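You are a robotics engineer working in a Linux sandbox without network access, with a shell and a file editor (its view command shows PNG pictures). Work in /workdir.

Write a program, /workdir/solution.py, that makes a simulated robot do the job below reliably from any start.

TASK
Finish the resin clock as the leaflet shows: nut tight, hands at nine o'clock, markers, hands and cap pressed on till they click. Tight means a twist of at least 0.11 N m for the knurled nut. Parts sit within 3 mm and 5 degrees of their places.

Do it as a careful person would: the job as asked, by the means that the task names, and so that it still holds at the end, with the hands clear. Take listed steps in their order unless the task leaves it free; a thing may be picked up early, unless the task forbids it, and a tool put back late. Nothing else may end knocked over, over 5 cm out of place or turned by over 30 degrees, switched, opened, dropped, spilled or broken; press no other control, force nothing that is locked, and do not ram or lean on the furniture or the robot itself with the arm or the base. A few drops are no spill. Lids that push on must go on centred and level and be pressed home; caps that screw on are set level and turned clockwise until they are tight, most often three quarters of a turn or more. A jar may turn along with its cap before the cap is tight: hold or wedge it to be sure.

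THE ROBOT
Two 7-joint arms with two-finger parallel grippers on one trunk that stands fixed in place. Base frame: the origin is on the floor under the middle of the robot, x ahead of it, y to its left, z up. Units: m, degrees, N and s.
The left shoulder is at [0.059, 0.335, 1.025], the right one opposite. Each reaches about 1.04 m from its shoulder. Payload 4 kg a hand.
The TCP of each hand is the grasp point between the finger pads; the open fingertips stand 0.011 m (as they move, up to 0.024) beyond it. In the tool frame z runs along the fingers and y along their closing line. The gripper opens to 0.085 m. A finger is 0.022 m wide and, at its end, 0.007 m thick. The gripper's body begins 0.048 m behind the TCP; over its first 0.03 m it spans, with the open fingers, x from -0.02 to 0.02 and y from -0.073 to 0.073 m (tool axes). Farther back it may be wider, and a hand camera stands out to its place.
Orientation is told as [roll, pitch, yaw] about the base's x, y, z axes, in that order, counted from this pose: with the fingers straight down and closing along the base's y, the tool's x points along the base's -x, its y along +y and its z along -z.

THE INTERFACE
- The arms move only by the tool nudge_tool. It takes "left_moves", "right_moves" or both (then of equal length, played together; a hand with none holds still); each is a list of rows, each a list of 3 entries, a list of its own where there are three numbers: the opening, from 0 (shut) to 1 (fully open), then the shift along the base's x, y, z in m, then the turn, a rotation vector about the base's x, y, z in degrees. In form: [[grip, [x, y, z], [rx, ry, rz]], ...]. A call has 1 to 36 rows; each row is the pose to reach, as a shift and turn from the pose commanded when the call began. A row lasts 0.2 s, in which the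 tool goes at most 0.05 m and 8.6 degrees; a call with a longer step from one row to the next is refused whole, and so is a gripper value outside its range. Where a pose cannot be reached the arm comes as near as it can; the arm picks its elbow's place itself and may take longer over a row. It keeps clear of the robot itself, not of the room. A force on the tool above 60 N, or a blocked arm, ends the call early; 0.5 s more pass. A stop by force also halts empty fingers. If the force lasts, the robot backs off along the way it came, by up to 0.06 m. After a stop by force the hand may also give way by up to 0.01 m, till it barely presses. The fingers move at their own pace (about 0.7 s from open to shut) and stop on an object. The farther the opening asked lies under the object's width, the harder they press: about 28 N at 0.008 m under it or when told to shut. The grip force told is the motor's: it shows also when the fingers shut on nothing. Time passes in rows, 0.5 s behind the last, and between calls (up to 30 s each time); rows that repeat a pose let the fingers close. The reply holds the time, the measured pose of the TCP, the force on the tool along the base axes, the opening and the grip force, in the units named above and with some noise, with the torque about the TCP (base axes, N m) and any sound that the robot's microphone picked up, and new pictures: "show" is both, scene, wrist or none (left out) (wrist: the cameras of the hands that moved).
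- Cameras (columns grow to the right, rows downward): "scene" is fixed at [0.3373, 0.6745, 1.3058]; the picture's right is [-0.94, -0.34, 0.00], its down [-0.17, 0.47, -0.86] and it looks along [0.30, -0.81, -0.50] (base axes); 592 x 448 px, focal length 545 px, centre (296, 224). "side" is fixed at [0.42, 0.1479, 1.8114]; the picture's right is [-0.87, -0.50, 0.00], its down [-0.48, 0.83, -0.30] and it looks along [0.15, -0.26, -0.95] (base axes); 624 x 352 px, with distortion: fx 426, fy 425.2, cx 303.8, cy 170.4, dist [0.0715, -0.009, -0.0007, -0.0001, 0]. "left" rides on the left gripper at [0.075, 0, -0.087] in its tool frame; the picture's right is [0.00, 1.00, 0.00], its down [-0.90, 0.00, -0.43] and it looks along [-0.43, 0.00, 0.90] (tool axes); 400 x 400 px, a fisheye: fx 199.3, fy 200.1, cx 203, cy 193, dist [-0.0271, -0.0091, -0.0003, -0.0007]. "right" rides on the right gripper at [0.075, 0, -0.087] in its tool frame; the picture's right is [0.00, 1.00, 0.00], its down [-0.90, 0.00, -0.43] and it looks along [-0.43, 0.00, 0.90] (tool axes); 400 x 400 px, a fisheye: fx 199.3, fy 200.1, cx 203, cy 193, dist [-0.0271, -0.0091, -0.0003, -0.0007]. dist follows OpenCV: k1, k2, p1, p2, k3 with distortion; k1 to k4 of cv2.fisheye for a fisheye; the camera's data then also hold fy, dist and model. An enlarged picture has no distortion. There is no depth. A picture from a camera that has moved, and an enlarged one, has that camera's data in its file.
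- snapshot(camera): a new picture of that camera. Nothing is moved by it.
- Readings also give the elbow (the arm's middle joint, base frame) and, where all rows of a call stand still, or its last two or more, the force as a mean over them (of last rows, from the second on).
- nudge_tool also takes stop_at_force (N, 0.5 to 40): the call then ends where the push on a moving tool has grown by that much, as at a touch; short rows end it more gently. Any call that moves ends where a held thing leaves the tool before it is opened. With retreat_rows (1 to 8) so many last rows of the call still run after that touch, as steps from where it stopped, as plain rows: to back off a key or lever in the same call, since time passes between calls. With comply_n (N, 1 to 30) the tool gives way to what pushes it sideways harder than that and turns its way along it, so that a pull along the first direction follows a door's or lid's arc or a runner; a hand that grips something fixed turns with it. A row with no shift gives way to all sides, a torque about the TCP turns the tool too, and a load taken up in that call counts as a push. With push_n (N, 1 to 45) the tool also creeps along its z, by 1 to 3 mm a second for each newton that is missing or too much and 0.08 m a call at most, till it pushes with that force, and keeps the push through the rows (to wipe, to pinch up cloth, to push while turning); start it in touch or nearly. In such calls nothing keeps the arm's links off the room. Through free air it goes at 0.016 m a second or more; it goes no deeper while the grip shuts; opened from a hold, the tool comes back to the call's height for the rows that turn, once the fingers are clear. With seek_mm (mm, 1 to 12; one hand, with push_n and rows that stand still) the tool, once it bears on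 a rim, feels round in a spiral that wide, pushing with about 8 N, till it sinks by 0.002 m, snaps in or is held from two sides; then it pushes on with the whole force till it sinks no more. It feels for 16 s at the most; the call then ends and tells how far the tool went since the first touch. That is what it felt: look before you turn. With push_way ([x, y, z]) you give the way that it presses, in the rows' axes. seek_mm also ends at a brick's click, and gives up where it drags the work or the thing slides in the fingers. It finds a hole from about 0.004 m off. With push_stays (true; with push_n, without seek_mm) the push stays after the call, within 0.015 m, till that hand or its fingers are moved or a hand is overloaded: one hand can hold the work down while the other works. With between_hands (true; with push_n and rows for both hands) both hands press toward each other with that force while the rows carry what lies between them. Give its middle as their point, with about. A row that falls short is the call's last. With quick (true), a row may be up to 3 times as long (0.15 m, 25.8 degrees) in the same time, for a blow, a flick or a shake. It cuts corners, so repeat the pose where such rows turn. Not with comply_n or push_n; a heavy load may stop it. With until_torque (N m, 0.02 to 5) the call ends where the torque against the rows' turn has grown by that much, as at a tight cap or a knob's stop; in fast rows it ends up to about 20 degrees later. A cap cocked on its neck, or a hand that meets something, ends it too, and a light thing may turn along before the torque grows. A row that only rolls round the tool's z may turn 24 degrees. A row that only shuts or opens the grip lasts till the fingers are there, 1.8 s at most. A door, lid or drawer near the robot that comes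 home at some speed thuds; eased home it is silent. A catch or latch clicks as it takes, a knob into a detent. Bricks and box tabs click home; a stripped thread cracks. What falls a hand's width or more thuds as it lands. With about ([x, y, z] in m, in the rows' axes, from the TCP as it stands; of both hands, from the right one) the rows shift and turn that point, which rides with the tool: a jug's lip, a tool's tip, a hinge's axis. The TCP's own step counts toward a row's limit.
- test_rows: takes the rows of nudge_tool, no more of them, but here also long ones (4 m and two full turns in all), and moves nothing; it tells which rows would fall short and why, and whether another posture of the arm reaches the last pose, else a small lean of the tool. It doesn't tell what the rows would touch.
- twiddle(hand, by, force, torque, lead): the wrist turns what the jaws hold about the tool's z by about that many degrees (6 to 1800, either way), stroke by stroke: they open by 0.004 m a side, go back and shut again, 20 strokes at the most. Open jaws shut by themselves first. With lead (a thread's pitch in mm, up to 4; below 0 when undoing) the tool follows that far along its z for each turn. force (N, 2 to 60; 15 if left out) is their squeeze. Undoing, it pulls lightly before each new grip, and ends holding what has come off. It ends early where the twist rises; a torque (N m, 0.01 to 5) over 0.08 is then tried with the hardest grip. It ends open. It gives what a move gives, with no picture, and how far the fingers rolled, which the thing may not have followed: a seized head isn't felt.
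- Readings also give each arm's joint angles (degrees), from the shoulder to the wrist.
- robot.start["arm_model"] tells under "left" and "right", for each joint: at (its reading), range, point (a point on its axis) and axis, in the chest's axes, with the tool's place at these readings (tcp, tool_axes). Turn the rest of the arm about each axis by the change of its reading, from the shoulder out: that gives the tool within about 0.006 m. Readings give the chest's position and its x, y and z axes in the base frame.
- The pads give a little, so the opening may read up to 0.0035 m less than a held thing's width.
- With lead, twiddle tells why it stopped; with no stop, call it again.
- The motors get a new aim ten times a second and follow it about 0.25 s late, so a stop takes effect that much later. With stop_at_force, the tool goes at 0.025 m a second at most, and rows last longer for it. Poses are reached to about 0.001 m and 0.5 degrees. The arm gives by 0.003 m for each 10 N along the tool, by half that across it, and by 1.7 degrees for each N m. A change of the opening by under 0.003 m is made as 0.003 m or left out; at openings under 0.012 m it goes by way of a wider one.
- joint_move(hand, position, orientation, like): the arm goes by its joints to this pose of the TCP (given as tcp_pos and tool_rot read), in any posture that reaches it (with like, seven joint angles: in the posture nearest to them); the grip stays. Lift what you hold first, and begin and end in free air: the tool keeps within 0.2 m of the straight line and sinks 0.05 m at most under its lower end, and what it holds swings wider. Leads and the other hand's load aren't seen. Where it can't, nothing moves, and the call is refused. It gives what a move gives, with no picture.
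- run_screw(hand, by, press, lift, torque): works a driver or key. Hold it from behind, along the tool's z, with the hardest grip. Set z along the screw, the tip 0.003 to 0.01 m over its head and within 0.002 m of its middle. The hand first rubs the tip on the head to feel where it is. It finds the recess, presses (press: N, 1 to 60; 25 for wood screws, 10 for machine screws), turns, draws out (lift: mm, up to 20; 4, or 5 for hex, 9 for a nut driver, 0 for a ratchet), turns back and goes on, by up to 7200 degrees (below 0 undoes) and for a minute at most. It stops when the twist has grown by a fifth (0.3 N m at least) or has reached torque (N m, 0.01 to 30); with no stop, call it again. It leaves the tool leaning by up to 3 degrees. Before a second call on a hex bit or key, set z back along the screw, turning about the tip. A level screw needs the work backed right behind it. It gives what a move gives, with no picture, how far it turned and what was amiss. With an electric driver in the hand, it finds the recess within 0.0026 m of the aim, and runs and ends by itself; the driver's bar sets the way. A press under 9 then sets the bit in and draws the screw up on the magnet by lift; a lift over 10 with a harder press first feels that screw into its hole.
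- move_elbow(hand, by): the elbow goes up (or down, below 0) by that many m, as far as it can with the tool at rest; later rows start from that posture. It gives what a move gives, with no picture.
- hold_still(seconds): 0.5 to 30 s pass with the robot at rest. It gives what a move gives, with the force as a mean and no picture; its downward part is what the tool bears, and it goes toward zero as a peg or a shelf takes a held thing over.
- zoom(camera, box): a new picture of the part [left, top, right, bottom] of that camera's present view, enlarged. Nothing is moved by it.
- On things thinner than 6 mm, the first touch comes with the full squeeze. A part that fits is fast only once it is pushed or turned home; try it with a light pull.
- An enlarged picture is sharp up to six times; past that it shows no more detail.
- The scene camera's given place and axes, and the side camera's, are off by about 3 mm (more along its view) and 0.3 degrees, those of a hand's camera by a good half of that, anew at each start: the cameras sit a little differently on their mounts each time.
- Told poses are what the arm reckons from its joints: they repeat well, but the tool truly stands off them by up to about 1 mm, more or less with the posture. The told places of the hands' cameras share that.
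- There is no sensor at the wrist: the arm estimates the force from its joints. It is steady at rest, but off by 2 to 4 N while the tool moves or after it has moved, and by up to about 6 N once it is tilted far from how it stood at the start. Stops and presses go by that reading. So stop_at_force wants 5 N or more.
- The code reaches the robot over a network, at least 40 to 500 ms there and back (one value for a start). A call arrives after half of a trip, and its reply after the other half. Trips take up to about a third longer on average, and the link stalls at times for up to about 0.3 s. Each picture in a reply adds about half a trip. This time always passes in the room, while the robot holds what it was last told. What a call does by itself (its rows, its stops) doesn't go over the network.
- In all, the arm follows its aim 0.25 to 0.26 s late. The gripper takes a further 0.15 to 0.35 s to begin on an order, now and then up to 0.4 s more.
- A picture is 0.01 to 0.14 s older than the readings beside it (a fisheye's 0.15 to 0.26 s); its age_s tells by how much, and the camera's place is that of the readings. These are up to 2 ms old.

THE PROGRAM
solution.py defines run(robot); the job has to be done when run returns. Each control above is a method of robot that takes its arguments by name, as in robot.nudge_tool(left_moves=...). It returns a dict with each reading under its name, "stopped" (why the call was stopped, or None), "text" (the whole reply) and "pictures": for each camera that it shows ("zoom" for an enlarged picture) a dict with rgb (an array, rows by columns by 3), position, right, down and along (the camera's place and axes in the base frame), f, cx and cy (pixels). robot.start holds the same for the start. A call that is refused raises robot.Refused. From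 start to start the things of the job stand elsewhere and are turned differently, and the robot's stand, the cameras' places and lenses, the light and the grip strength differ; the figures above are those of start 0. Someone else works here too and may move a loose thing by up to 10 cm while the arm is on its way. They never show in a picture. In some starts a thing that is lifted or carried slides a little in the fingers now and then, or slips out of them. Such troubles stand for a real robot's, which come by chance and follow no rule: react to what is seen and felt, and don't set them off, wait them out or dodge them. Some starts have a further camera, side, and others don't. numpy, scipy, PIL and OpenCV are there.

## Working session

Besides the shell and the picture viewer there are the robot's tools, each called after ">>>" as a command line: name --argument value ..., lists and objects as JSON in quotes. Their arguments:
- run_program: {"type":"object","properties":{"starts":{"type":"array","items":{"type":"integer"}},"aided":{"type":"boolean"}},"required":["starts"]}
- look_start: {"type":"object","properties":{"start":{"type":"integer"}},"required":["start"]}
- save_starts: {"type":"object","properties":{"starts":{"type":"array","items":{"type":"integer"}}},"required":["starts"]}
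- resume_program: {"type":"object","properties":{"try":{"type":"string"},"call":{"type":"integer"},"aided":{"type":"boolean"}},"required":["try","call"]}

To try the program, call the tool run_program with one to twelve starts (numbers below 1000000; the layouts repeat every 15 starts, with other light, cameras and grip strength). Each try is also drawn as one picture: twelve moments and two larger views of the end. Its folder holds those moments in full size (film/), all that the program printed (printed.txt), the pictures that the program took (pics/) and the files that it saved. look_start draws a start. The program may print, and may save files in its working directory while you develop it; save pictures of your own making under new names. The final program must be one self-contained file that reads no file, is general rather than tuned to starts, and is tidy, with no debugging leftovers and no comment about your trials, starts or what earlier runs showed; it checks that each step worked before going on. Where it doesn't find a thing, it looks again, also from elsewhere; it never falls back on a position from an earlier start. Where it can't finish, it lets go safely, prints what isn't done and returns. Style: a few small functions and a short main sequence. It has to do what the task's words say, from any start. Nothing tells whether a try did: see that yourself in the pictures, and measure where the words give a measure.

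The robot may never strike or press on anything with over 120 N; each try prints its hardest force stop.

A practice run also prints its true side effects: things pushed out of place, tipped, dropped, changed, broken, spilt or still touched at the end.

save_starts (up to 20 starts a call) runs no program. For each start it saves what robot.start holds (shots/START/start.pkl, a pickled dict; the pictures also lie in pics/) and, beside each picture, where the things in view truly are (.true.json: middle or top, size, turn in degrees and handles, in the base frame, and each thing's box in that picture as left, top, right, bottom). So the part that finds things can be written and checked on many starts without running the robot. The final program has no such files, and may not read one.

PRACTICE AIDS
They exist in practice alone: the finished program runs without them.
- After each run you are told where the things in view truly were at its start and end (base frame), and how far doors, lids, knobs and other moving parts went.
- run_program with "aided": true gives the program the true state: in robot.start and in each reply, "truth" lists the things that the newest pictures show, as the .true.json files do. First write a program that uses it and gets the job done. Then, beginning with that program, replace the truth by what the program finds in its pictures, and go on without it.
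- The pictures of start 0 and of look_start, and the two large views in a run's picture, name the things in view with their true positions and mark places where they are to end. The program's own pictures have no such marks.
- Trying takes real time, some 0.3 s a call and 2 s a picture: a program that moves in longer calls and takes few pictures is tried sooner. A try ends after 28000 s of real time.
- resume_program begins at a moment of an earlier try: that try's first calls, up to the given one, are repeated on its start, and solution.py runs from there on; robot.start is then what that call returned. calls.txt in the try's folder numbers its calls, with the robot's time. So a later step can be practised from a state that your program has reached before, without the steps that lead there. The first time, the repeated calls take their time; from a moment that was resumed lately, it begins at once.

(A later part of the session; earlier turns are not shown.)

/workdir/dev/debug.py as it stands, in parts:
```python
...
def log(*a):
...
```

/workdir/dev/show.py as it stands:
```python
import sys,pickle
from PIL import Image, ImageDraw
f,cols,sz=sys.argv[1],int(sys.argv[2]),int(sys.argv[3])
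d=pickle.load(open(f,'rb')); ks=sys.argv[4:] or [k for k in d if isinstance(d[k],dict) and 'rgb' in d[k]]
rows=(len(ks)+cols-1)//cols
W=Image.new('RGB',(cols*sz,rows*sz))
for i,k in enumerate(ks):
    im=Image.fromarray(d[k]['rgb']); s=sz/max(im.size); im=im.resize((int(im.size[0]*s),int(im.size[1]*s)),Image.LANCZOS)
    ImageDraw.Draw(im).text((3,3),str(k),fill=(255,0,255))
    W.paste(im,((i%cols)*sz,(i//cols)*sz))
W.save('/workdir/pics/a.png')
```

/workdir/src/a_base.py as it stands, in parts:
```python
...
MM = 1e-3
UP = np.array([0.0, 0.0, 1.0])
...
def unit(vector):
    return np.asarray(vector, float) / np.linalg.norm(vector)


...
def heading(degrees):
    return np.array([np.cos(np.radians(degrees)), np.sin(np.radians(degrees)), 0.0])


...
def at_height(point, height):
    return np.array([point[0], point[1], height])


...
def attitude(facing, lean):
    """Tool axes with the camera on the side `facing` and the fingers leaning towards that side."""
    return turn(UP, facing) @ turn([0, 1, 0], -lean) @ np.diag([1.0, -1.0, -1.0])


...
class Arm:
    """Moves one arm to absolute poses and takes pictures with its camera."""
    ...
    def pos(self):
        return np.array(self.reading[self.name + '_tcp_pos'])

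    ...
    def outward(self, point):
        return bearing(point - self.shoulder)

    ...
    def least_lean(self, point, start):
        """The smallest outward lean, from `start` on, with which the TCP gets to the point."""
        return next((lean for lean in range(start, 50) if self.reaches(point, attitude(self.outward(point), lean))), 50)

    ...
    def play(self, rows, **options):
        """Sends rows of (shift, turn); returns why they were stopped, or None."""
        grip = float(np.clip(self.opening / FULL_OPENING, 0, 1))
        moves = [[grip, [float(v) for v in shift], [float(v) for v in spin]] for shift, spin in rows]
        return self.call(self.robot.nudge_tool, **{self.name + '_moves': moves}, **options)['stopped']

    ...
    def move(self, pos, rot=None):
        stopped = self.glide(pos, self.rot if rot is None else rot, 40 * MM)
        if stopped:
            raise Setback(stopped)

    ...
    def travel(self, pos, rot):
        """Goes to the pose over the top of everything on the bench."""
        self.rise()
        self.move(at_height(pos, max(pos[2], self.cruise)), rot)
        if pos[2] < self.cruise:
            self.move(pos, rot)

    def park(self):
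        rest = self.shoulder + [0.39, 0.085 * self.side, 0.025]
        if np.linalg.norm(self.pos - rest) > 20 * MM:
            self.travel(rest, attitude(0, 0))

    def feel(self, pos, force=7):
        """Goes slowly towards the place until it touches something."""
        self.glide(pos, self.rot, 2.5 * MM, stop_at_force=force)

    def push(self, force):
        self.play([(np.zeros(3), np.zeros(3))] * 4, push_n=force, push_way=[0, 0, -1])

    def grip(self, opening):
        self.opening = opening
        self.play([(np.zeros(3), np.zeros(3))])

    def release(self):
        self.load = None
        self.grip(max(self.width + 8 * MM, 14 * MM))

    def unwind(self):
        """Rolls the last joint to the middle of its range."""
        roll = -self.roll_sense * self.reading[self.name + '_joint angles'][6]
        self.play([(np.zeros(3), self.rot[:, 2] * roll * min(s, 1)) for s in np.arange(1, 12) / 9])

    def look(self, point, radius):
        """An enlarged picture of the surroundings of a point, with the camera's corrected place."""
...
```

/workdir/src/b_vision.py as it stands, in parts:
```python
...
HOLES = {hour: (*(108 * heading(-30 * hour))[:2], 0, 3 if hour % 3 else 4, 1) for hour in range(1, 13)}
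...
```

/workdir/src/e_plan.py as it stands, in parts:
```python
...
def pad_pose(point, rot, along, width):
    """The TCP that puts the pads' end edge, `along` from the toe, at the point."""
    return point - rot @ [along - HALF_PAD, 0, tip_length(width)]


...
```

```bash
            raise Setback('the %s is not on its seat' % kind)
        if excess < 1.8 * MM and (arm.clicked or force == 40):
            return
    raise Setback('the %s stands %.0f mm too high' % (kind, excess / MM))
E
cat > src/g_run.py <<'E'

# ---------------------------------------------------------------- the steps of the leaflet

# Height of each part's seating face above the dial once it is fitted
STACK = {'centre disc': 0, 'washer': 5 * MM, 'nut': 7 * MM, 'hour hand': 15.5 * MM, 'minute hand': 23 * MM, 'cap': 30 * MM}
POINTING = {'hour hand': 9, 'minute hand': 12}
SHAFT_TOP = SHAFT[-1][2] * MM
PIN = 8 * MM
NUT_TORQUE = 0.21


def next_hour(bench, kind, arm):
    """The free hole of this marker's kind that suits this arm better than the other."""
    free = [hour for hour in HOLES if (hour % 3 == 0) == (kind == 'brass marker')
            and all(distance(part.pos, bench.hole(hour)) > 10 * MM for part in bench.fitted)]
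    return min(free, key=lambda hour: distance(bench.hole(hour), arm.shoulder) ** 8
               - distance(bench.hole(hour), bench.other(arm).shoulder) ** 8)


def set_marker(bench, kind):
    arm = fetch(bench, kind, lambda arm: bench.hole(next_hour(bench, kind, arm)))
    hour = next_hour(bench, kind, arm)
    hole = bench.hole(hour)
    hover = hole - heading(arm.outward(hole)) * 22 * MM + UP * 23 * MM
    arm.travel(*upright_pose(arm, hover, 0))
    view = arm.look((hole + arm.held.middle) / 2, 32 * MM)
    hole = measure_seat(Shape([], [(0, 0, *HOLES[hour][2:])]), view, hole)
    gauge(arm, hole + unit(bench.dial - hole) * 14 * MM)
    measure_load(arm, view)
    arm.clicked = False
    hole = mate(arm, hole, 0, PIN, PIN - 1.3 * MM, 2.2 * MM)
    arm.push(12)
    marker = Part(kind, hole, np.eye(3))
    arm.release()
    if lean_for(arm, hole) > 32:
        arm = bench.use(bench.other(arm))
        arm.clicked = bench.other(arm).clicked
    press_home(arm, kind, hole + UP * marker.height, 0)
    bench.fitted.append(marker)


def stack_shape(bench):
    """The shaft with the last part that was put on it."""
    below = [(part.radius / MM, STACK[part.kind] / MM, (STACK[part.kind] + part.height) / MM, 0.5)
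             for part in bench.fitted if part.kind in STACK][-1:]
    level = below[0][2] if below else 0
    return Shape(below + [(radius, max(bottom, level), top, blunt) for radius, bottom, top, blunt in SHAFT if top > level + 1])


def thread_on(bench, kind):
    """Fetches the part and lowers it over the shaft. Returns the arm, still holding it, and the part as it is to end."""
    way = bearing(bench.hole(POINTING.get(kind, 12)) - bench.dial)
    arm = fetch(bench, kind, lambda arm: bench.dial, way)
    if kind == 'cap':
        spot = (bench.hole(4) + bench.hole(5)) / 4 + bench.dial / 2
        arm.travel(*upright_pose(arm, spot + UP * 15 * MM, way))
        gauge(arm, spot)
    pos, rot = upright_pose(arm, bench.dial + UP * (SHAFT_TOP + 9 * MM), way)
    arm.travel(pos + turn(UP, arm.twist(pos, rot)) @ [-24 * MM, 26 * MM, 0], rot)
    shaft = measure_seat(stack_shape(bench), arm.look(bench.dial + UP * 15 * MM, 30 * MM), bench.dial)
    measure_load(arm, arm.look(arm.held.skin().mean(0), 50 * MM if kind in POINTING else 30 * MM))
    arm.clicked = False
    entered = SHAFT_TOP - 1.5 * MM if kind == 'cap' else min(STACK[kind] + 11 * MM, SHAFT_TOP - 6 * MM)
    shaft = mate(arm, shaft, way, SHAFT_TOP + (0 if kind == 'cap' else 4 * MM), entered, 1.5 * MM)
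    return arm, Part(kind, shaft + UP * STACK[kind], turn(UP, way))


def lay_on(bench, kind):
    arm, part = thread_on(bench, kind)
    arm.release()
    excess = press(arm, part.pos + UP * part.height, 12 * MM, 8) - part.pos[2] - part.height
    if abs(excess) > 1.5 * MM:
        raise Setback('the %s stands %.0f mm off its seat' % (kind, excess / MM))
    bench.fitted.append(part)


def screw_on(bench, kind):
    arm, nut = thread_on(bench, kind)
    arm.release()
    arm.rise()
    arm = bench.arm_for(nut.pos)
    lean = arm.least_lean(nut.pos + UP * 20 * MM, 0)
    rot = attitude(arm.outward(nut.pos), lean)
    arm.opening = 32 * MM
    started = relocate(nut.moved(UP * 6 * MM, np.eye(3)), [close_look(arm, nut.moved(UP * 20 * MM, np.eye(3)), rot)],
                       4 * MM, (2, 2, 0.3, 0.01, 0.01, 0.01))
    if not started:
        raise Setback('the nut is not on the thread')
    stops = 0
    for rise in (7, 4.5, 4, 4, 4, 4, 4, 4):
        arm.move(pad_pose(at_height(started.pos, nut.pos[2] + (2 if stops else rise) * MM), rot, HALF_PAD, 20 * MM), rot)
        reply = arm.call(arm.robot.twiddle, hand=arm.name, by=120 if stops else 900, force=15, torque=NUT_TORQUE, lead=1.25)
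        arm.opening = arm.width
        stops += 'rose' in reply['text']
        if stops == 3:
            break
    excess = press(arm, at_height(started.pos, nut.pos[2] + nut.height), 12 * MM, 8) - nut.pos[2] - nut.height
    if not stops or abs(excess) > 1.5 * MM:
        raise Unfinished('the nut is not tight')
    bench.fitted.append(nut)


def press_on(bench, kind):
    arm, part = thread_on(bench, kind)
    arm.push(14)
    arm.release()
    press_home(arm, kind, part.pos + UP * part.height, 0 if kind == 'cap' else 8 * MM)
    bench.fitted.append(part)


LEAFLET = [('brass marker', set_marker), ('white marker', set_marker), ('centre disc', lay_on), ('washer', lay_on),
           ('nut', screw_on), ('hour hand', press_on), ('minute hand', press_on), ('cap', press_on)]


def free_hands(bench):
    """Puts down whatever is still held and lifts both hands clear."""
    for arm in bench.arms:
        if arm.load is not None:
            bench.last_seen = arm.held.pos
            if arm.width > 2 * MM and bench.other(arm).load is None:
                arm.rise()
                put_down(bench, bench.use(arm))
            else:
                arm.release()
        arm.rise()


def persevere(bench, kind, step):
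    """Repeats a step after setbacks."""
    for attempt in range(8):
        try:
            free_hands(bench)
            return step(bench, kind)
        except (Setback, bench.robot.Refused) as trouble:
            print('%s: %s; trying again' % (kind, trouble))
    raise Unfinished('the %s could not be fitted' % kind)


def run(robot):
    bench = Bench(robot)
    try:
        survey(bench)
        for kind, step in LEAFLET:
            for _ in range(KIT[kind]):
                persevere(bench, kind, step)
        print('The clock is finished.')
    except (Unfinished, Setback, robot.Refused) as trouble:
        print('Stopped: %s. Not fitted: %s.' % (trouble, ', '.join(kind for kind in KIT if bench.count(kind) < KIT[kind])))
        free_hands(bench)
    for arm in bench.arms:
        arm.park()
E
python3 - <<'E'
s=open('/workdir/src/a_base.py').read()
s=s.replace("from collections import namedtuple\n","from collections import namedtuple\nfrom itertools import chain, product\n")
s=s.replace('''    """A step did not work out; the message says why."""
''','''    """A step did not work out and may be tried again; the message says why."""


class Unfinished(Exception):
    """The job cannot go on; the message says why."""
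''')
open('/workdir/src/a_base.py','w').write(s)
E
cat > dev/debug.py <<'E'

# ======== debug layer
import pickle,re,traceback,time as _time
np.set_printoptions(suppress=True,linewidth=200,precision=1,floatmode='fixed')
DBG=dict(t=0,truth=[],views=[],n=0,ids=[])
def log(*a):
    with open('log.txt','a') as f: print('%d/%.0f'%(DBG['n'],DBG['t']),*a,file=f)
class Spy:
    def __init__(s,r): s.r=r;s.start=dict(r.start);s.Refused=r.Refused
    def __getattr__(s,k):
        f=getattr(s.r,k)
        def g(**kw):
            o=f(**kw);DBG['n']+=1;DBG['t']=o.get('t',DBG['t'])
            if o.get('pictures'):
                DBG['truth']=o.get('truth') or []
                for p in o['pictures'].values(): p['truth']=DBG['truth'];p['n']=DBG['n']
            ex=[l for l in o['text'].split('\n') if not re.match(r'(t:|left_|right_|chest|truth|(left|right) joints allow|stops so far)',l) and 'changed by as much' not in l and l.strip()]
            if ex and k!='zoom': log('    ~',k,' | '.join(ex)[:230])
            return o
        return g
def desc(p): return 'None' if p is None else '%s %s%s m%.2f'%(p.kind,p.pos*1000,'U' if p.axis[2]>.9 else 'D' if p.axis[2]<-.9 else 'L%.0f/%.0f'%(bearing(p.axis),90-angle(p.axis,UP)),p.match)+(' yaw%.1f'%bearing(p.rot[:,0]) if p.shape.blade else '')
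def bbox_centre(p):
    if p.kind=='hour hand': return p.pos+p.rot@[0.0225,0,0.0035]
    return p.pos+p.axis*(p.height+p.shape.cylinders[-1][1]*MM)/2
def vs_truth(p,views,place=None):
    T=[t for v in views for t in v.get('truth',[])];c=place if p is None else bbox_centre(p)
    T=[t for t in T if np.linalg.norm(t['centre']-c)<0.025]
    if not T: return 'truth:none'
    t=min(T,key=lambda t:np.linalg.norm(t['centre']-c));e=(c-t['centre'])*1000
    bad=p is None or t['name'].split()[-1]!=p.kind.split()[-1] or t['name'][0]!=p.kind[0] and 'marker' in p.kind or np.linalg.norm(e)>3.5 or ('marker' in p.kind and abs(t['tilt']-angle(p.axis,UP))>20)
    return 'truth:%s err%s tilt%s%s'%(t['name'] if bad else '',e,t['tilt'],' BAD' if bad else '')
def keep(tag,views,**more):
    DBG['views'].append(dict(tag=tag,n=DBG['n'],views=[{k:v for k,v in w.items() if isinstance(k,str) and k!='tones'} for w in views],**{k:(v.kind,v.pos,v.rot) if isinstance(v,Part) else v for k,v in more.items()}))
def hook(name):
    def deco(h):
        f=globals()[name];globals()[name]=lambda *a,**k:h(f,*a,**k)
    return deco
@hook('identify')
def _(f,views,place,kinds,levels):
    p=f(views,place,kinds,levels);log('identify',place[:2]*1000,desc(p),vs_truth(p,views,place));keep('id',views,part=p,place=place,kinds=kinds,levels=levels);return p
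@hook('relocate')
def _(f,part,views,span,leeway,frame=np.eye(3)):
    p=f(part,views,span,leeway,frame);log('  relocate',desc(p),'shift',p and (p.pos-part.pos)*1000,'turn %.1f'%(angle(p.axis,part.axis) if p else 0),vs_truth(p,views,part.middle));keep('re',views,part=p,prior=part,span=span,leeway=leeway,frame=frame);return p
@hook('measure_seat')
def _(f,shape,view,expected):
    p=f(shape,view,expected);log('  seat',p*1000,'shift',(p-expected)*1000,'m%.2f'%refine(shape,[view],p,np.eye(3),(3,3,.1,.01,.01,.01),(0.7,))[0]);keep('seat',[view],shape=tuple(shape),pos=p,prior=expected);return p
@hook('take_stock')
def _(f,bench,views,least,dial_too):
    log('take_stock',least,'missing',bench.missing())
    def gen():
        for v in views: keep('tile',[v]);yield v
    f(bench,gen(),least,dial_too);log('stock done; missing',bench.missing())
@hook('survey')
def _(f,bench):
    f(bench);log('dial',bench.dial*1000,'yaw %.1f'%bearing(bench.axes[:,0]),'board',bench.board[0]*1000,'racks',[(r[0]-bench.dial)[:2]*1000 for r in bench.racks],'mount',[a.mount_error*1000 for a in bench.arms])
@hook('pick')
def _(f,bench,arm,part,grasp,any_width=False):
    log('pick',arm.name,desc(part),'twist %.0f lean %.0f open %.0f'%(arm.twist(grasp.pos,grasp.rot)-arm.outward(grasp.pos),angle(grasp.rot[:,2],-UP),grasp.opening*1000),'rough' if any_width else '');f(bench,arm,part,grasp,any_width)
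@hook('take')
def _(f,arm,part,grasp,any_width=False):
    try: f(arm,part,grasp,any_width)
    finally: log('  take',arm.name,'off',(arm.pos-grasp.pos)@grasp.rot*1000,'w%.1f'%(arm.width*1000),'F',np.array(arm.reading[arm.name+'_contact_force']))
@hook('gauge')
def _(f,arm,spot):
    a=arm.load.pos;f(arm,spot);log('  gauge',arm.rot@(arm.load.pos-a)*1000)
@hook('mate')
def _(f,arm,seat,*a):
    n=DBG['n']
    try: r=f(arm,seat,*a)
    finally: log('  mate tries %.0f at'%((DBG['n']-n)/4),(arm.held.pos-seat)*1000,'lean %.0f'%angle(arm.rot[:,2],-UP))
    return r
@hook('press')
def _(f,arm,top,opening,force):
    h=f(arm,top,opening,force);log('  press',force,'excess %.1f'%((h-top[2])*1000),'clicked' if arm.clicked else '');return h
@hook('put_down')
def _(f,bench,arm,tip=0):
    log('put_down',arm.name,'tip',tip);f(bench,arm,tip)
@hook('free_hands')
def _(f,bench):
    DBG['bench']=bench;f(bench)
def print(*a,**k):
    import builtins
    if 'file' not in k: log('!!',*a)
    else: builtins.print(*a,**k)
_run=run
def run(robot):
    t0=_time.time()
    try: (globals().get('experiment') or _run)(Spy(robot))
    except Exception: log('CRASH',traceback.format_exc())
    finally:
        log('real %.0f s, cpu %.0f'%(_time.time()-t0,_time.process_time()))
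        for e in DBG['views']:
            for v in e['views']: v['rgb']=cv2.imencode('.jpg',v['rgb'][...,::-1],[1,96])[1]
        pickle.dump(DBG['views'],open('views.pkl','wb'))
E
cat > build.sh <<'E'
#!/bin/sh
# ./build.sh -> final; ./build.sh d [extra] -> with debug layer
cd /workdir
if [ "$1" = d ]; then cat src/*.py dev/debug.py $2 > solution.py; else cat src/*.py > solution.py; fi
python3 -m py_compile solution.py && wc -l solution.py
E
chmod +x build.sh; ./build.sh d
```

```text
1350 solution.py
```

>>> run_program --starts '[1]' --aided true

```text
start 1: the program ran to its end; ended at 525 s after 343 calls; force stops 0; side effects: none; picture: runs/019_start1/film.png
truly, at the start (base frame, m): centre disc middle [0.785, 0.08, 0.762], turned -90.0 degrees; brass washer middle [0.785, 0.15, 0.761], turned -90.0 degrees; brass marker middle [0.641, -0.553, 0.75], turned 177.0 degrees; brass marker middle [0.589, -0.451, 0.762], turned 115.0 degrees; brass marker middle [0.562, -0.379, 0.762], turned -127.0 degrees; brass marker middle [0.563, -0.319, 0.762], turned 143.0 degrees; white marker middle [0.695, 0.075, 0.765], turned -90.0 degrees; white marker middle [0.716, 0.109, 0.759], turned 68.0 degrees; white marker middle [0.747, 0.159, 0.759], turned -8.0 degrees; white marker middle [0.723, 0.236, 0.759], turned -154.0 degrees; white marker middle [0.65, 0.051, 0.759], turned 63.0 degrees; white marker middle [0.583, 0.093, 0.759], turned 23.0 degrees; white marker middle [0.657, 0.193, 0.759], turned -137.0 degrees; white marker middle [0.63, 0.225, 0.765], turned -90.0 degrees; knurled nut middle [0.765, 0.212, 0.756], turned 146.0 degrees; hour hand middle [0.705, -0.374, 0.763], turned 90.0 degrees
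truly, at the end (base frame, m): centre disc middle [0.785, 0.08, 0.762], turned -90.0 degrees; brass washer middle [0.785, 0.15, 0.761], turned -90.0 degrees; brass marker middle [0.641, -0.553, 0.75], turned 177.0 degrees; brass marker middle [0.72, -0.289, 0.762], turned 48.0 degrees; brass marker middle [0.591, -0.331, 0.762], turned 65.0 degrees; brass marker middle [0.724, -0.217, 0.784], turned -171.0 degrees; white marker middle [0.695, 0.075, 0.765], turned -90.0 degrees; white marker middle [0.719, 0.108, 0.759], turned -16.0 degrees; white marker middle [0.747, 0.162, 0.759], turned 76.0 degrees; white marker middle [0.724, 0.233, 0.759], turned -70.0 degrees; white marker middle [0.653, 0.05, 0.759], turned -21.0 degrees; white marker middle [0.585, 0.09, 0.759], turned -61.0 degrees; white marker middle [0.659, 0.191, 0.759], turned -53.0 degrees; white marker middle [0.63, 0.225, 0.765], turned -90.0 degrees; knurled nut middle [0.765, 0.212, 0.756], turned 146.0 degrees; hour hand middle [0.705, -0.374, 0.763], turned 90.0 degrees
```

```bash
cd /workdir && for d in $(ls -d runs/* | tail -1); do cut -c1-260 $d/log.txt | tr -s ' ' | head -120; done
```

```text
48/67 press 8 excess 1.7 
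57/86 press 8 excess 1.7 
84/122 take_stock 0.11 missing ['brass marker', 'white marker', 'centre disc', 'washer', 'nut', 'hour hand', 'minute hand', 'cap']
89/138 identify [654.9 56.0] white marker [651.7 49.8 758.6]L63/-0 m0.57 truth: err[-0.5 1.3 -0.4] tilt92
93/143 identify [695.4 76.1] white marker [694.2 75.8 763.6]U m0.56 truth: err[-0.8 0.8 0.3] tilt0
97/148 identify [779.8 147.1] washer [784.3 150.9 759.4]U m0.56 truth: err[-0.7 0.9 -0.6] tilt0
101/154 identify [784.8 92.1] centre disc [784.7 80.7 758.9]U m0.65 truth: err[-0.3 0.7 -0.6] tilt0
105/159 identify [759.7 212.1] nut [764.5 212.9 751.9]U m0.65 truth: err[-0.5 0.9 -0.1] tilt0
109/165 identify [719.7 111.1] white marker [717.8 107.9 758.7]L69/-0 m0.63 truth: err[-0.6 1.5 -0.3] tilt92
113/171 identify [749.7 163.1] white marker [745.3 163.2 758.5]L-10/-0 m0.62 truth: err[-0.1 0.9 -0.5] tilt92
117/176 identify [720.7 234.1] white marker [725.3 234.8 759.2]L-156/-1 m0.62 truth: err[-0.2 1.1 0.2] tilt92
121/181 identify [629.5 227.0] white marker [629.9 228.7 768.6]U m0.65 truth:white marker err[-0.1 3.8 5.2] tilt0 BAD
125/186 identify [656.8 190.0] white marker [658.6 192.1 758.8]L-137/-1 m0.63 truth: err[-0.6 -0.1 -0.3] tilt92
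129/192 identify [587.8 92.0] white marker [582.9 90.6 758.6]L25/-1 m0.60 truth: err[-0.6 1.3 -0.4] tilt92
134/201 identify [ 563.0 -321.0] brass marker [ 562.8 -318.7 759.6]U m0.72 truth: err[-0.2 0.3 -0.4] tilt0
138/209 identify [ 846.9 -306.9] cap [ 848.5 -306.7 751.9]U m0.35 truth:none
142/214 identify [ 770.0 -349.9] minute hand [ 769.8 -351.3 760.4]U m0.67 yaw-90.1 truth:none
146/219 identify [ 704.1 -348.9] hour hand [ 704.7 -351.2 760.8]U m0.63 yaw-90.3 truth: err[-0.4 0.4 1.4] tilt0
150/224 identify [ 562.0 -378.0] brass marker [ 561.6 -378.8 759.9]U m0.70 truth: err[-0.4 0.2 -0.1] tilt0
154/230 identify [ 588.0 -452.0] brass marker [ 588.5 -450.8 759.7]U m0.79 truth: err[-0.5 0.2 -0.3] tilt0
158/236 identify [ 640.7 -553.7] brass marker [ 641.0 -550.5 750.2]L-97/-1 m0.61 truth: err[-0.2 0.5 0.2] tilt92
158/236 stock done; missing []
158/236 dial [ 729.9 -128.9 773.8] yaw 0.0 board [ 714.4 -129.3 751.8] racks [array([-100.9, -280.1]), array([-101.1, 280.2]), array([-35.4, 280.1])] mount [array([ 1.4, -2.1, -0.0]), array([-0.1, 0.5, -4.5])]
158/236 pick right brass marker [ 562.8 -318.7 759.6]U m0.72 twist 0 lean 15 open 30 
161/242 relocate brass marker [ 562.7 -318.9 759.6]U m0.83 shift [-0.1 -0.2 -0.1] turn 0.0 truth: err[-0.3 0.1 -0.4] tilt0
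164/248 take right off [ 0.5 1.0 -0.7] w19.6 F [ 1.1 0.1 -0.7]
168/253 seat [ 729.5 -237.7 773.8] shift [-0.4 -0.8 0.0] m0.86
172/260 gauge [0.0 0.0 0.3]
172/260 relocate brass marker [ 708.3 -240.2 797.2]U m0.74 shift [ 0.1 -0.1 -0.1] turn 0.4 truth: err[-0.7 -0.2 -0.8] tilt0
176/266 mate tries 1 at [ 0.2 -0.4 5.8] lean 16
184/278 press 26 excess 4.2 
190/286 press 32 excess 4.0 
196/294 press 40 excess 4.3 
196/294 !! brass marker: the brass marker stands 4 mm too high; trying again
197/295 pick right brass marker [ 561.6 -378.8 759.9]U m0.70 twist 0 lean 15 open 30 
200/299 relocate None shift None turn 0.0 truth:none
200/299 !! brass marker: the brass marker has moved; trying again
201/301 pick right brass marker [ 588.5 -450.8 759.7]U m0.79 twist 0 lean 15 open 30 
204/304 relocate brass marker [ 588.8 -451.1 759.6]U m0.85 shift [ 0.2 -0.3 -0.1] turn 0.0 truth: err[-0.2 -0.1 -0.4] tilt0
207/310 take right off [ 0.4 -0.1 -0.6] w19.6 F [-0.2 1.1 1.2]
211/315 seat [ 733.6 -233.6 773.8] shift [ 3.7 3.3 -0.0] m0.53
214/320 !! brass marker: the brass marker has slid too far in the fingers; trying again
215/321 put_down right tip 0
224/334 identify [ 739.9 -288.9] brass marker [ 740.3 -289.0 759.9]U m0.74 truth: err[-0.7 0.0 -0.1] tilt0
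224/334 pick right brass marker [ 740.3 -289.0 759.9]U m0.74 twist 15 lean 15 open 30 
227/338 relocate brass marker [ 740.2 -289.0 759.8]U m0.79 shift [-0.0 -0.1 -0.1] turn 0.0 truth: err[-0.8 -0.0 -0.2] tilt0
230/344 take right off [ 0.0 -0.2 -0.5] w19.6 F [1.9 0.4 1.0]
234/348 seat [ 731.5 -233.4 773.8] shift [1.5 3.5 0.0] m0.52
237/353 !! brass marker: the brass marker has slid too far in the fingers; trying again
238/354 put_down right tip 0
247/367 identify [ 719.9 -288.9] brass marker [ 719.9 -288.6 759.7]U m0.75 truth: err[-0.1 0.4 -0.3] tilt0
247/367 pick right brass marker [ 719.9 -288.6 759.7]U m0.75 twist 20 lean 15 open 30 
250/372 relocate brass marker [ 720.0 -288.7 759.6]U m0.82 shift [ 0.1 -0.1 -0.1] turn 0.0 truth: err[ 0.0 0.3 -0.4] tilt0
253/378 take right off [-0.0 0.0 -0.1] w19.6 F [0.9 0.6 1.5]
257/382 seat [ 734.1 -233.6 773.8] shift [4.1 3.3 0.0] m0.40
260/387 !! brass marker: the brass marker has slid too far in the fingers; trying again
261/388 put_down right tip 0
270/408 identify [ 739.9 -288.9] brass marker [ 740.8 -289.1 760.0]U m0.72 truth: err[-0.2 -0.1 -0.0] tilt0
270/408 pick right brass marker [ 740.8 -289.1 760.0]U m0.72 twist 15 lean 15 open 30 
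273/412 relocate brass marker [ 740.6 -288.8 759.9]U m0.82 shift [-0.2 0.3 -0.1] turn 0.0 truth: err[-0.3 0.2 -0.1] tilt0
276/418 take right off [ 0.3 -0.0 -0.1] w19.6 F [ 0.6 -0.1 0.9]
280/422 seat [ 735.4 -232.1 773.8] shift [5.4 4.8 0.0] m0.58
283/427 !! brass marker: the brass marker has slid too far in the fingers; trying again
284/428 put_down right tip 0
294/450 identify [ 739.9 -288.9] brass marker [ 739.7 -289.0 759.4]U m0.76 truth: err[-0.3 0.0 -0.6] tilt0
294/450 pick right brass marker [ 739.7 -289.0 759.4]U m0.76 twist 20 lean 15 open 30 
297/455 relocate brass marker [ 739.8 -289.1 759.3]U m0.84 shift [ 0.1 -0.2 -0.1] turn 0.0 truth: err[-0.2 -0.1 -0.7] tilt0
300/461 take right off [ 0.3 -0.3 0.0] w19.6 F [0.9 1.1 0.6]
304/465 seat [ 729.8 -238.0 773.8] shift [-0.2 -1.0 0.0] m0.80
307/470 !! brass marker: the brass marker has slid too far in the fingers; trying again
308/471 put_down right tip 0
318/485 identify [ 719.9 -288.9] brass marker [ 720.5 -288.1 760.0]U m0.72 truth: err[-0.5 -0.1 -0.0] tilt0
318/485 pick right brass marker [ 720.5 -288.1 760.0]U m0.72 twist 15 lean 15 open 30 
321/491 relocate brass marker [ 720.6 -288.5 759.9]U m0.81 shift [ 0.1 -0.4 -0.1] turn 0.0 truth: err[-0.4 -0.5 -0.1] tilt0
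324/497 take right off [ 0.2 -0.1 -0.4] w19.6 F [1.6 0.1 0.1]
328/501 seat [ 729.8 -237.9 773.8] shift [-0.1 -1.0 0.0] m0.75
331/505 !! brass marker: the brass marker has slid too far in the fingers; trying again
331/505 !! Stopped: the brass marker could not be fitted. Not fitted: brass marker, white marker, centre disc, washer, nut, hour hand, minute hand, cap.
332/506 put_down right tip 0
342/521 identify [ 719.9 -288.9] brass marker [ 719.6 -289.1 759.8]U m0.65 truth: err[-0.4 -0.1 -0.2] tilt0
343/525 real 510 s, cpu 50
```

```bash
cd /workdir && sed -n 168,186p runs/019_start1/calls.txt | tr '\n' ';'; cat > dev/e.py <<'E'
OUT={}
def resume(robot):
    if not robot.start.get('pictures'): robot.start['pictures']={h:robot.snapshot(camera=h)['pictures'][h] for h in('left','right')}
    return Arm(robot,'left'),Arm(robot,'right')
def st(H,tag,Q):
    OUT[tag]=H.look(Q+UP*0.01,0.025)
    tt=[((np.array(t['centre'])-Q)*1000,t['tilt'],t['yaw']) for t in DBG['truth'] if np.linalg.norm(t['centre']-Q)<0.03]
    log(tag,(H.pos-Q)*1000,'F',np.array(H.reading[H.name+'_contact_force']),'w%.1f'%(H.width*1000),*(tt[0] if tt else ()))
def experiment(robot):
    L,R=resume(robot);H=R;H.opening=0;Q=np.array([0.73,-0.238,0.774])
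    st(H,'mated',Q);H.push(12);st(H,'push12',Q);H.release();st(H,'rel',Q)
    top=Q+UP*0.012
    rot = attitude(H.outward(top), 12);pos = pad_pose(top, rot, 0, 0)
    H.move(at_height(H.pos, pos[2] + 22 * MM));st(H,'up',Q);H.grip(0);H.move(pos+UP*0.014,rot);st(H,'over',Q)
    H.feel(pos-UP*0.006,6);st(H,'touch',Q)
    for f in(10,15,20,26): H.push(f);st(H,'p%d'%f,Q)
    H.move(H.pos+UP*0.025);H.grip(0.04);st(H,'end',Q)
    pickle.dump(OUT,open('out.pkl','wb'))
E
./build.sh d dev/e.py
```

```text
168 252.9 s zoom;169 254.4 s nudge_tool;170 257.0 s nudge_tool;171 258.4 s nudge_tool;172 259.7 s nudge_tool;173 261.0 s nudge_tool;174 262.3 s nudge_tool;175 264.0 s nudge_tool;176 265.5 s nudge_tool;177 266.9 s nudge_tool;178 268.6 s nudge_tool;179 269.9 s nudge_tool;180 271.3 s nudge_tool;181 272.6 s nudge_tool;182 274.8 s nudge_tool;183 276.2 s nudge_tool;184 277.5 s nudge_tool;185 278.7 s nudge_tool;186 279.6 s nudge_tool;1368 solution.py
```

>>> resume_program --try "019_start1" --call 176 --aided true

```text
start 1: the program ran to its end; ended at 287 s after 25 calls; force stops 0; side effects: none; picture: runs/020_start1/film.png
truly, at the start (base frame, m): centre disc middle [0.785, 0.08, 0.762], turned -90.0 degrees; brass washer middle [0.785, 0.15, 0.761], turned -90.0 degrees; brass marker middle [0.641, -0.553, 0.75], turned 177.0 degrees; brass marker middle [0.589, -0.451, 0.762], turned 115.0 degrees; brass marker middle [0.562, -0.379, 0.762], turned -127.0 degrees; brass marker middle [0.563, -0.319, 0.762], turned 143.0 degrees; white marker middle [0.695, 0.075, 0.765], turned -90.0 degrees; white marker middle [0.716, 0.109, 0.759], turned 68.0 degrees; white marker middle [0.747, 0.159, 0.759], turned -8.0 degrees; white marker middle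 [0.723, 0.236, 0.759], turned -154.0 degrees; white marker middle [0.65, 0.051, 0.759], turned 63.0 degrees; white marker middle [0.583, 0.093, 0.759], turned 23.0 degrees; white marker middle [0.657, 0.193, 0.759], turned -137.0 degrees; white marker middle [0.63, 0.225, 0.765], turned -90.0 degrees; knurled nut middle [0.765, 0.212, 0.756], turned 146.0 degrees; hour hand middle [0.705, -0.374, 0.763], turned 90.0 degrees
truly, at the end (base frame, m): centre disc middle [0.785, 0.08, 0.762], turned -90.0 degrees; brass washer middle [0.785, 0.15, 0.761], turned -90.0 degrees; brass marker middle [0.641, -0.553, 0.75], turned 177.0 degrees; brass marker middle [0.589, -0.451, 0.762], turned 115.0 degrees; brass marker middle [0.591, -0.331, 0.762], turned 65.0 degrees; brass marker middle [0.73, -0.238, 0.78], turned 150.0 degrees; white marker middle [0.695, 0.075, 0.765], turned -90.0 degrees; white marker middle [0.719, 0.108, 0.759], turned -16.0 degrees; white marker middle [0.747, 0.162, 0.759], turned 76.0 degrees; white marker middle [0.724, 0.233, 0.759], turned -70.0 degrees; white marker middle [0.653, 0.05, 0.759], turned -21.0 degrees; white marker middle [0.585, 0.09, 0.759], turned -61.0 degrees; white marker middle [0.659, 0.191, 0.759], turned -53.0 degrees; white marker middle [0.63, 0.225, 0.765], turned -90.0 degrees; knurled nut middle [0.765, 0.212, 0.756], turned 146.0 degrees; hour hand middle [0.705, -0.374, 0.763], turned 90.0 degrees
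```

```bash
cd /workdir && d=$(ls -d runs/* | tail -1); cut -c1-260 $d/log.txt | tr -s ' '; python3 dev/show.py $d/out.pkl 6 250
```

```text
1/0 ~ snapshot taken
2/0 ~ snapshot taken
3/0 mated [-2.6 -0.6 29.5] F [-2.4 -0.8 7.1] w19.6 [0.0 0.0 8.0] 1 150.0
5/268 push12 [-2.6 -0.6 27.9] F [-4.8 -1.0 11.2] w19.6 [0.0 0.0 6.0] 1 150.0
7/270 rel [-2.6 -0.5 27.9] F [ 0.2 -0.6 0.2] w28.4 [0.0 0.0 6.0] 1 150.0
9/272 up [-2.4 0.6 52.7] F [1.4 0.4 0.8] w28.4 [0.0 0.0 6.0] 1 150.0
12/274 over [ 5.5 0.0 51.3] F [0.6 0.1 0.6] w0.0 [0.0 0.0 6.0] 1 150.0
14/277 touch [ 6.3 0.8 41.7] F [2.2 0.3 1.3] w0.0 [0.0 0.0 6.0] 2 149.0
16/278 p10 [ 7.2 1.2 41.7] F [ 0.9 -0.4 9.2] w0.0 [1.0 0.0 6.0] 5 149.0
18/280 p15 [ 7.6 1.3 41.5] F [-0.2 0.1 15.1] w0.0 [1.0 0.0 6.0] 7 149.0
20/282 p20 [ 8.4 1.4 41.1] F [-2.2 -0.2 20.3] w0.0 [1.0 0.0 6.0] 9 149.0
22/284 p26 [ 8.8 1.6 40.9] F [-2.2 0.1 24.5] w0.0 [2.0 0.0 6.0] 12 149.0
25/286 end [ 5.7 1.0 45.9] F [1.0 0.5 1.1] w40.0 [0.0 0.0 6.0] 1 150.0
25/286 real 32 s, cpu 1
```

```bash
cd /workdir && cat >> dev/e.py <<'E'
def experiment(robot):
    L,R=resume(robot);T=robot.start['truth'];yc=[t for t in T if t['name']=='centre disc'][0]['centre'][1]-0.21;C=np.array([0.73,yc,0.774])
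    for H in(L,R): H.unwind();H.park();H.cruise=0.854
    F=lambda:np.array(H.reading[H.name+'_contact_force']);Z=np.zeros(3)
    for H in(R,L):
        for hour in(12,3,6,9):
            Q=C+np.array(HOLES[hour][:3])*MM*0.9;need=H.least_lean(Q+UP*0.04,0)
            for lean in sorted({max(need,2),max(need,12),max(need,22)}):
                if lean>42: continue
                o=heading(H.outward(Q));t=np.cross(UP,o);A=np.array([o,t,UP])
                rot=attitude(H.outward(Q),lean);pos=pad_pose(Q,rot,0,0);H.opening=0
                H.travel(pos+UP*0.006,rot);res=[]
                for k in(0,0.3):
                    H.move(pos+UP*0.004,rot);H.play([(Z,Z)]*3);F0=F();H.feel(pos-UP*0.004,6);p0=H.pos
                    H.play([(Z,Z)]*4,push_n=26,push_way=[float(v) for v in unit(-UP-k*o)]);res+=[A@(F()-F0),A@(H.pos-p0)*1000]
                    H.play([(UP*0.012,Z)]*3)
                log(H.name,hour,'lean',lean,'need',need,*res)
        H.park()
E
./build.sh d dev/e.py
```

```text
1386 solution.py
```

>>> run_program --starts '[6]' --aided true

```text
start 6: the program ran to its end; ended at 332 s after 240 calls; force stops 0; side effects: none; picture: runs/021_start6/film.png
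truly, at the start (base frame, m): centre disc middle [0.785, 0.03, 0.762], turned -90.0 degrees; brass washer middle [0.785, 0.1, 0.761], turned -90.0 degrees; brass marker middle [0.56, -0.548, 0.762], turned -132.0 degrees; brass marker middle [0.573, -0.503, 0.762], turned 175.0 degrees; brass marker middle [0.557, -0.431, 0.762], turned -110.0 degrees; brass marker middle [0.568, -0.309, 0.762], turned 61.0 degrees; white marker middle [0.695, 0.025, 0.765], turned -90.0 degrees; white marker middle [0.673, 0.063, 0.759], turned 98.0 degrees; white marker middle [0.665, 0.122, 0.759], turned -61.0 degrees; white marker middle [0.695, 0.175, 0.765], turned -90.0 degrees; white marker middle [0.535, -0.044, 0.749], turned -102.0 degrees; white marker middle [0.656, 0.04, 0.759], turned -69.0 degrees; white marker middle [0.604, 0.113, 0.759], turned -94.0 degrees; white marker middle [0.58, 0.203, 0.759], turned 100.0 degrees; knurled nut middle [0.757, 0.196, 0.756], turned -159.0 degrees; hour hand middle [0.705, -0.424, 0.763], turned 90.0 degrees
truly, at the end (base frame, m): centre disc middle [0.785, 0.03, 0.762], turned -90.0 degrees; brass washer middle [0.785, 0.1, 0.761], turned -90.0 degrees; brass marker middle [0.56, -0.548, 0.762], turned -132.0 degrees; brass marker middle [0.573, -0.503, 0.762], turned 175.0 degrees; brass marker middle [0.557, -0.431, 0.762], turned -110.0 degrees; brass marker middle [0.568, -0.309, 0.762], turned 61.0 degrees; white marker middle [0.695, 0.025, 0.765], turned -90.0 degrees; white marker middle [0.673, 0.062, 0.759], turned 98.0 degrees; white marker middle [0.665, 0.122, 0.759], turned -61.0 degrees; white marker middle [0.695, 0.175, 0.765], turned -90.0 degrees; white marker middle [0.535, -0.044, 0.749], turned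 -102.0 degrees; white marker middle [0.656, 0.04, 0.759], turned -69.0 degrees; white marker middle [0.605, 0.113, 0.759], turned -94.0 degrees; white marker middle [0.58, 0.203, 0.759], turned 100.0 degrees; knurled nut middle [0.757, 0.196, 0.756], turned -159.0 degrees; hour hand middle [0.705, -0.424, 0.763], turned 90.0 degrees
```

```bash
cd /workdir && d=$(ls -d runs/* | tail -1); cut -c1-260 $d/log.txt | tr -s ' '
```

```text
16/28 right 12 lean 13 need 13 [-10.6 0.5 22.1] [0.8 0.1 0.0] [-2.8 -0.7 19.0] [-0.4 0.1 0.0]
29/45 right 12 lean 22 need 13 [-9.4 0.9 20.8] [ 2.0 0.1 -0.1] [-4.7 -1.1 19.3] [-0.5 0.0 -0.1]
42/62 right 3 lean 2 need 0 [-8.8 0.2 25.0] [ 0.3 -0.0 -0.2] [-0.5 0.7 20.8] [-0.3 0.0 0.0]
55/79 right 3 lean 12 need 0 [-9.7 -0.5 25.8] [-0.0 -0.1 -0.2] [-2.9 0.6 20.0] [-0.5 0.0 0.0]
68/96 right 3 lean 22 need 0 [-10.5 0.3 23.7] [ 1.2 -0.1 0.0] [-3.1 0.3 21.9] [-0.4 0.1 -0.3]
81/114 right 6 lean 2 need 0 [-10.7 -0.1 27.4] [ 0.2 -0.1 -0.2] [-1.7 -0.7 25.2] [-0.2 0.1 0.0]
94/130 right 6 lean 12 need 0 [-12.1 -0.2 26.7] [ 0.2 -0.1 -0.2] [-4.6 -0.1 24.8] [-0.3 0.1 0.0]
107/147 right 6 lean 22 need 0 [-10.3 -1.7 28.9] [ 0.1 0.1 -0.2] [-4.9 -0.2 22.2] [-0.1 0.1 -0.1]
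120/165 right 9 lean 2 need 1 [-7.0 0.2 22.6] [ 0.0 0.0 -0.1] [-1.1 -2.5 19.3] [-0.3 0.0 0.1]
133/182 right 9 lean 12 need 1 [-12.5 -0.4 24.5] [ 1.0 -0.3 0.1] [-1.8 0.3 20.0] [-0.2 -0.0 0.0]
146/199 right 9 lean 22 need 1 [-11.2 1.4 26.0] [ 1.0 0.1 -0.4] [-3.2 -0.2 19.9] [-0.4 -0.1 0.3]
160/223 left 12 lean 41 need 41 [-10.6 0.2 21.1] [ 2.4 -0.1 -0.1] [-1.9 0.9 15.5] [-0.6 -0.0 -0.3]
173/241 left 3 lean 37 need 37 [-13.3 -0.9 25.5] [ 3.0 -0.1 -0.2] [ 0.4 0.1 14.9] [-0.6 0.0 -0.2]
186/258 left 6 lean 11 need 11 [-10.6 1.3 24.0] [ 0.0 0.0 -0.1] [ 0.2 -0.4 19.6] [-0.4 -0.1 0.0]
199/275 left 6 lean 12 need 11 [-10.2 1.3 23.4] [ 0.5 0.2 -0.2] [ 0.0 -0.9 20.1] [-0.4 0.0 0.0]
212/292 left 6 lean 22 need 11 [-11.5 0.0 24.7] [-0.1 0.0 -0.1] [ 1.7 -0.8 15.5] [-0.2 -0.1 -0.1]
225/310 left 9 lean 14 need 14 [-10.2 1.4 23.2] [-0.0 -0.1 -0.2] [-0.0 1.5 20.3] [-0.4 -0.1 0.0]
238/327 left 9 lean 22 need 14 [-11.8 0.2 23.0] [ 0.9 -0.1 -0.1] [-0.0 0.8 19.9] [-0.2 0.1 0.0]
240/332 real 393 s, cpu 2
```

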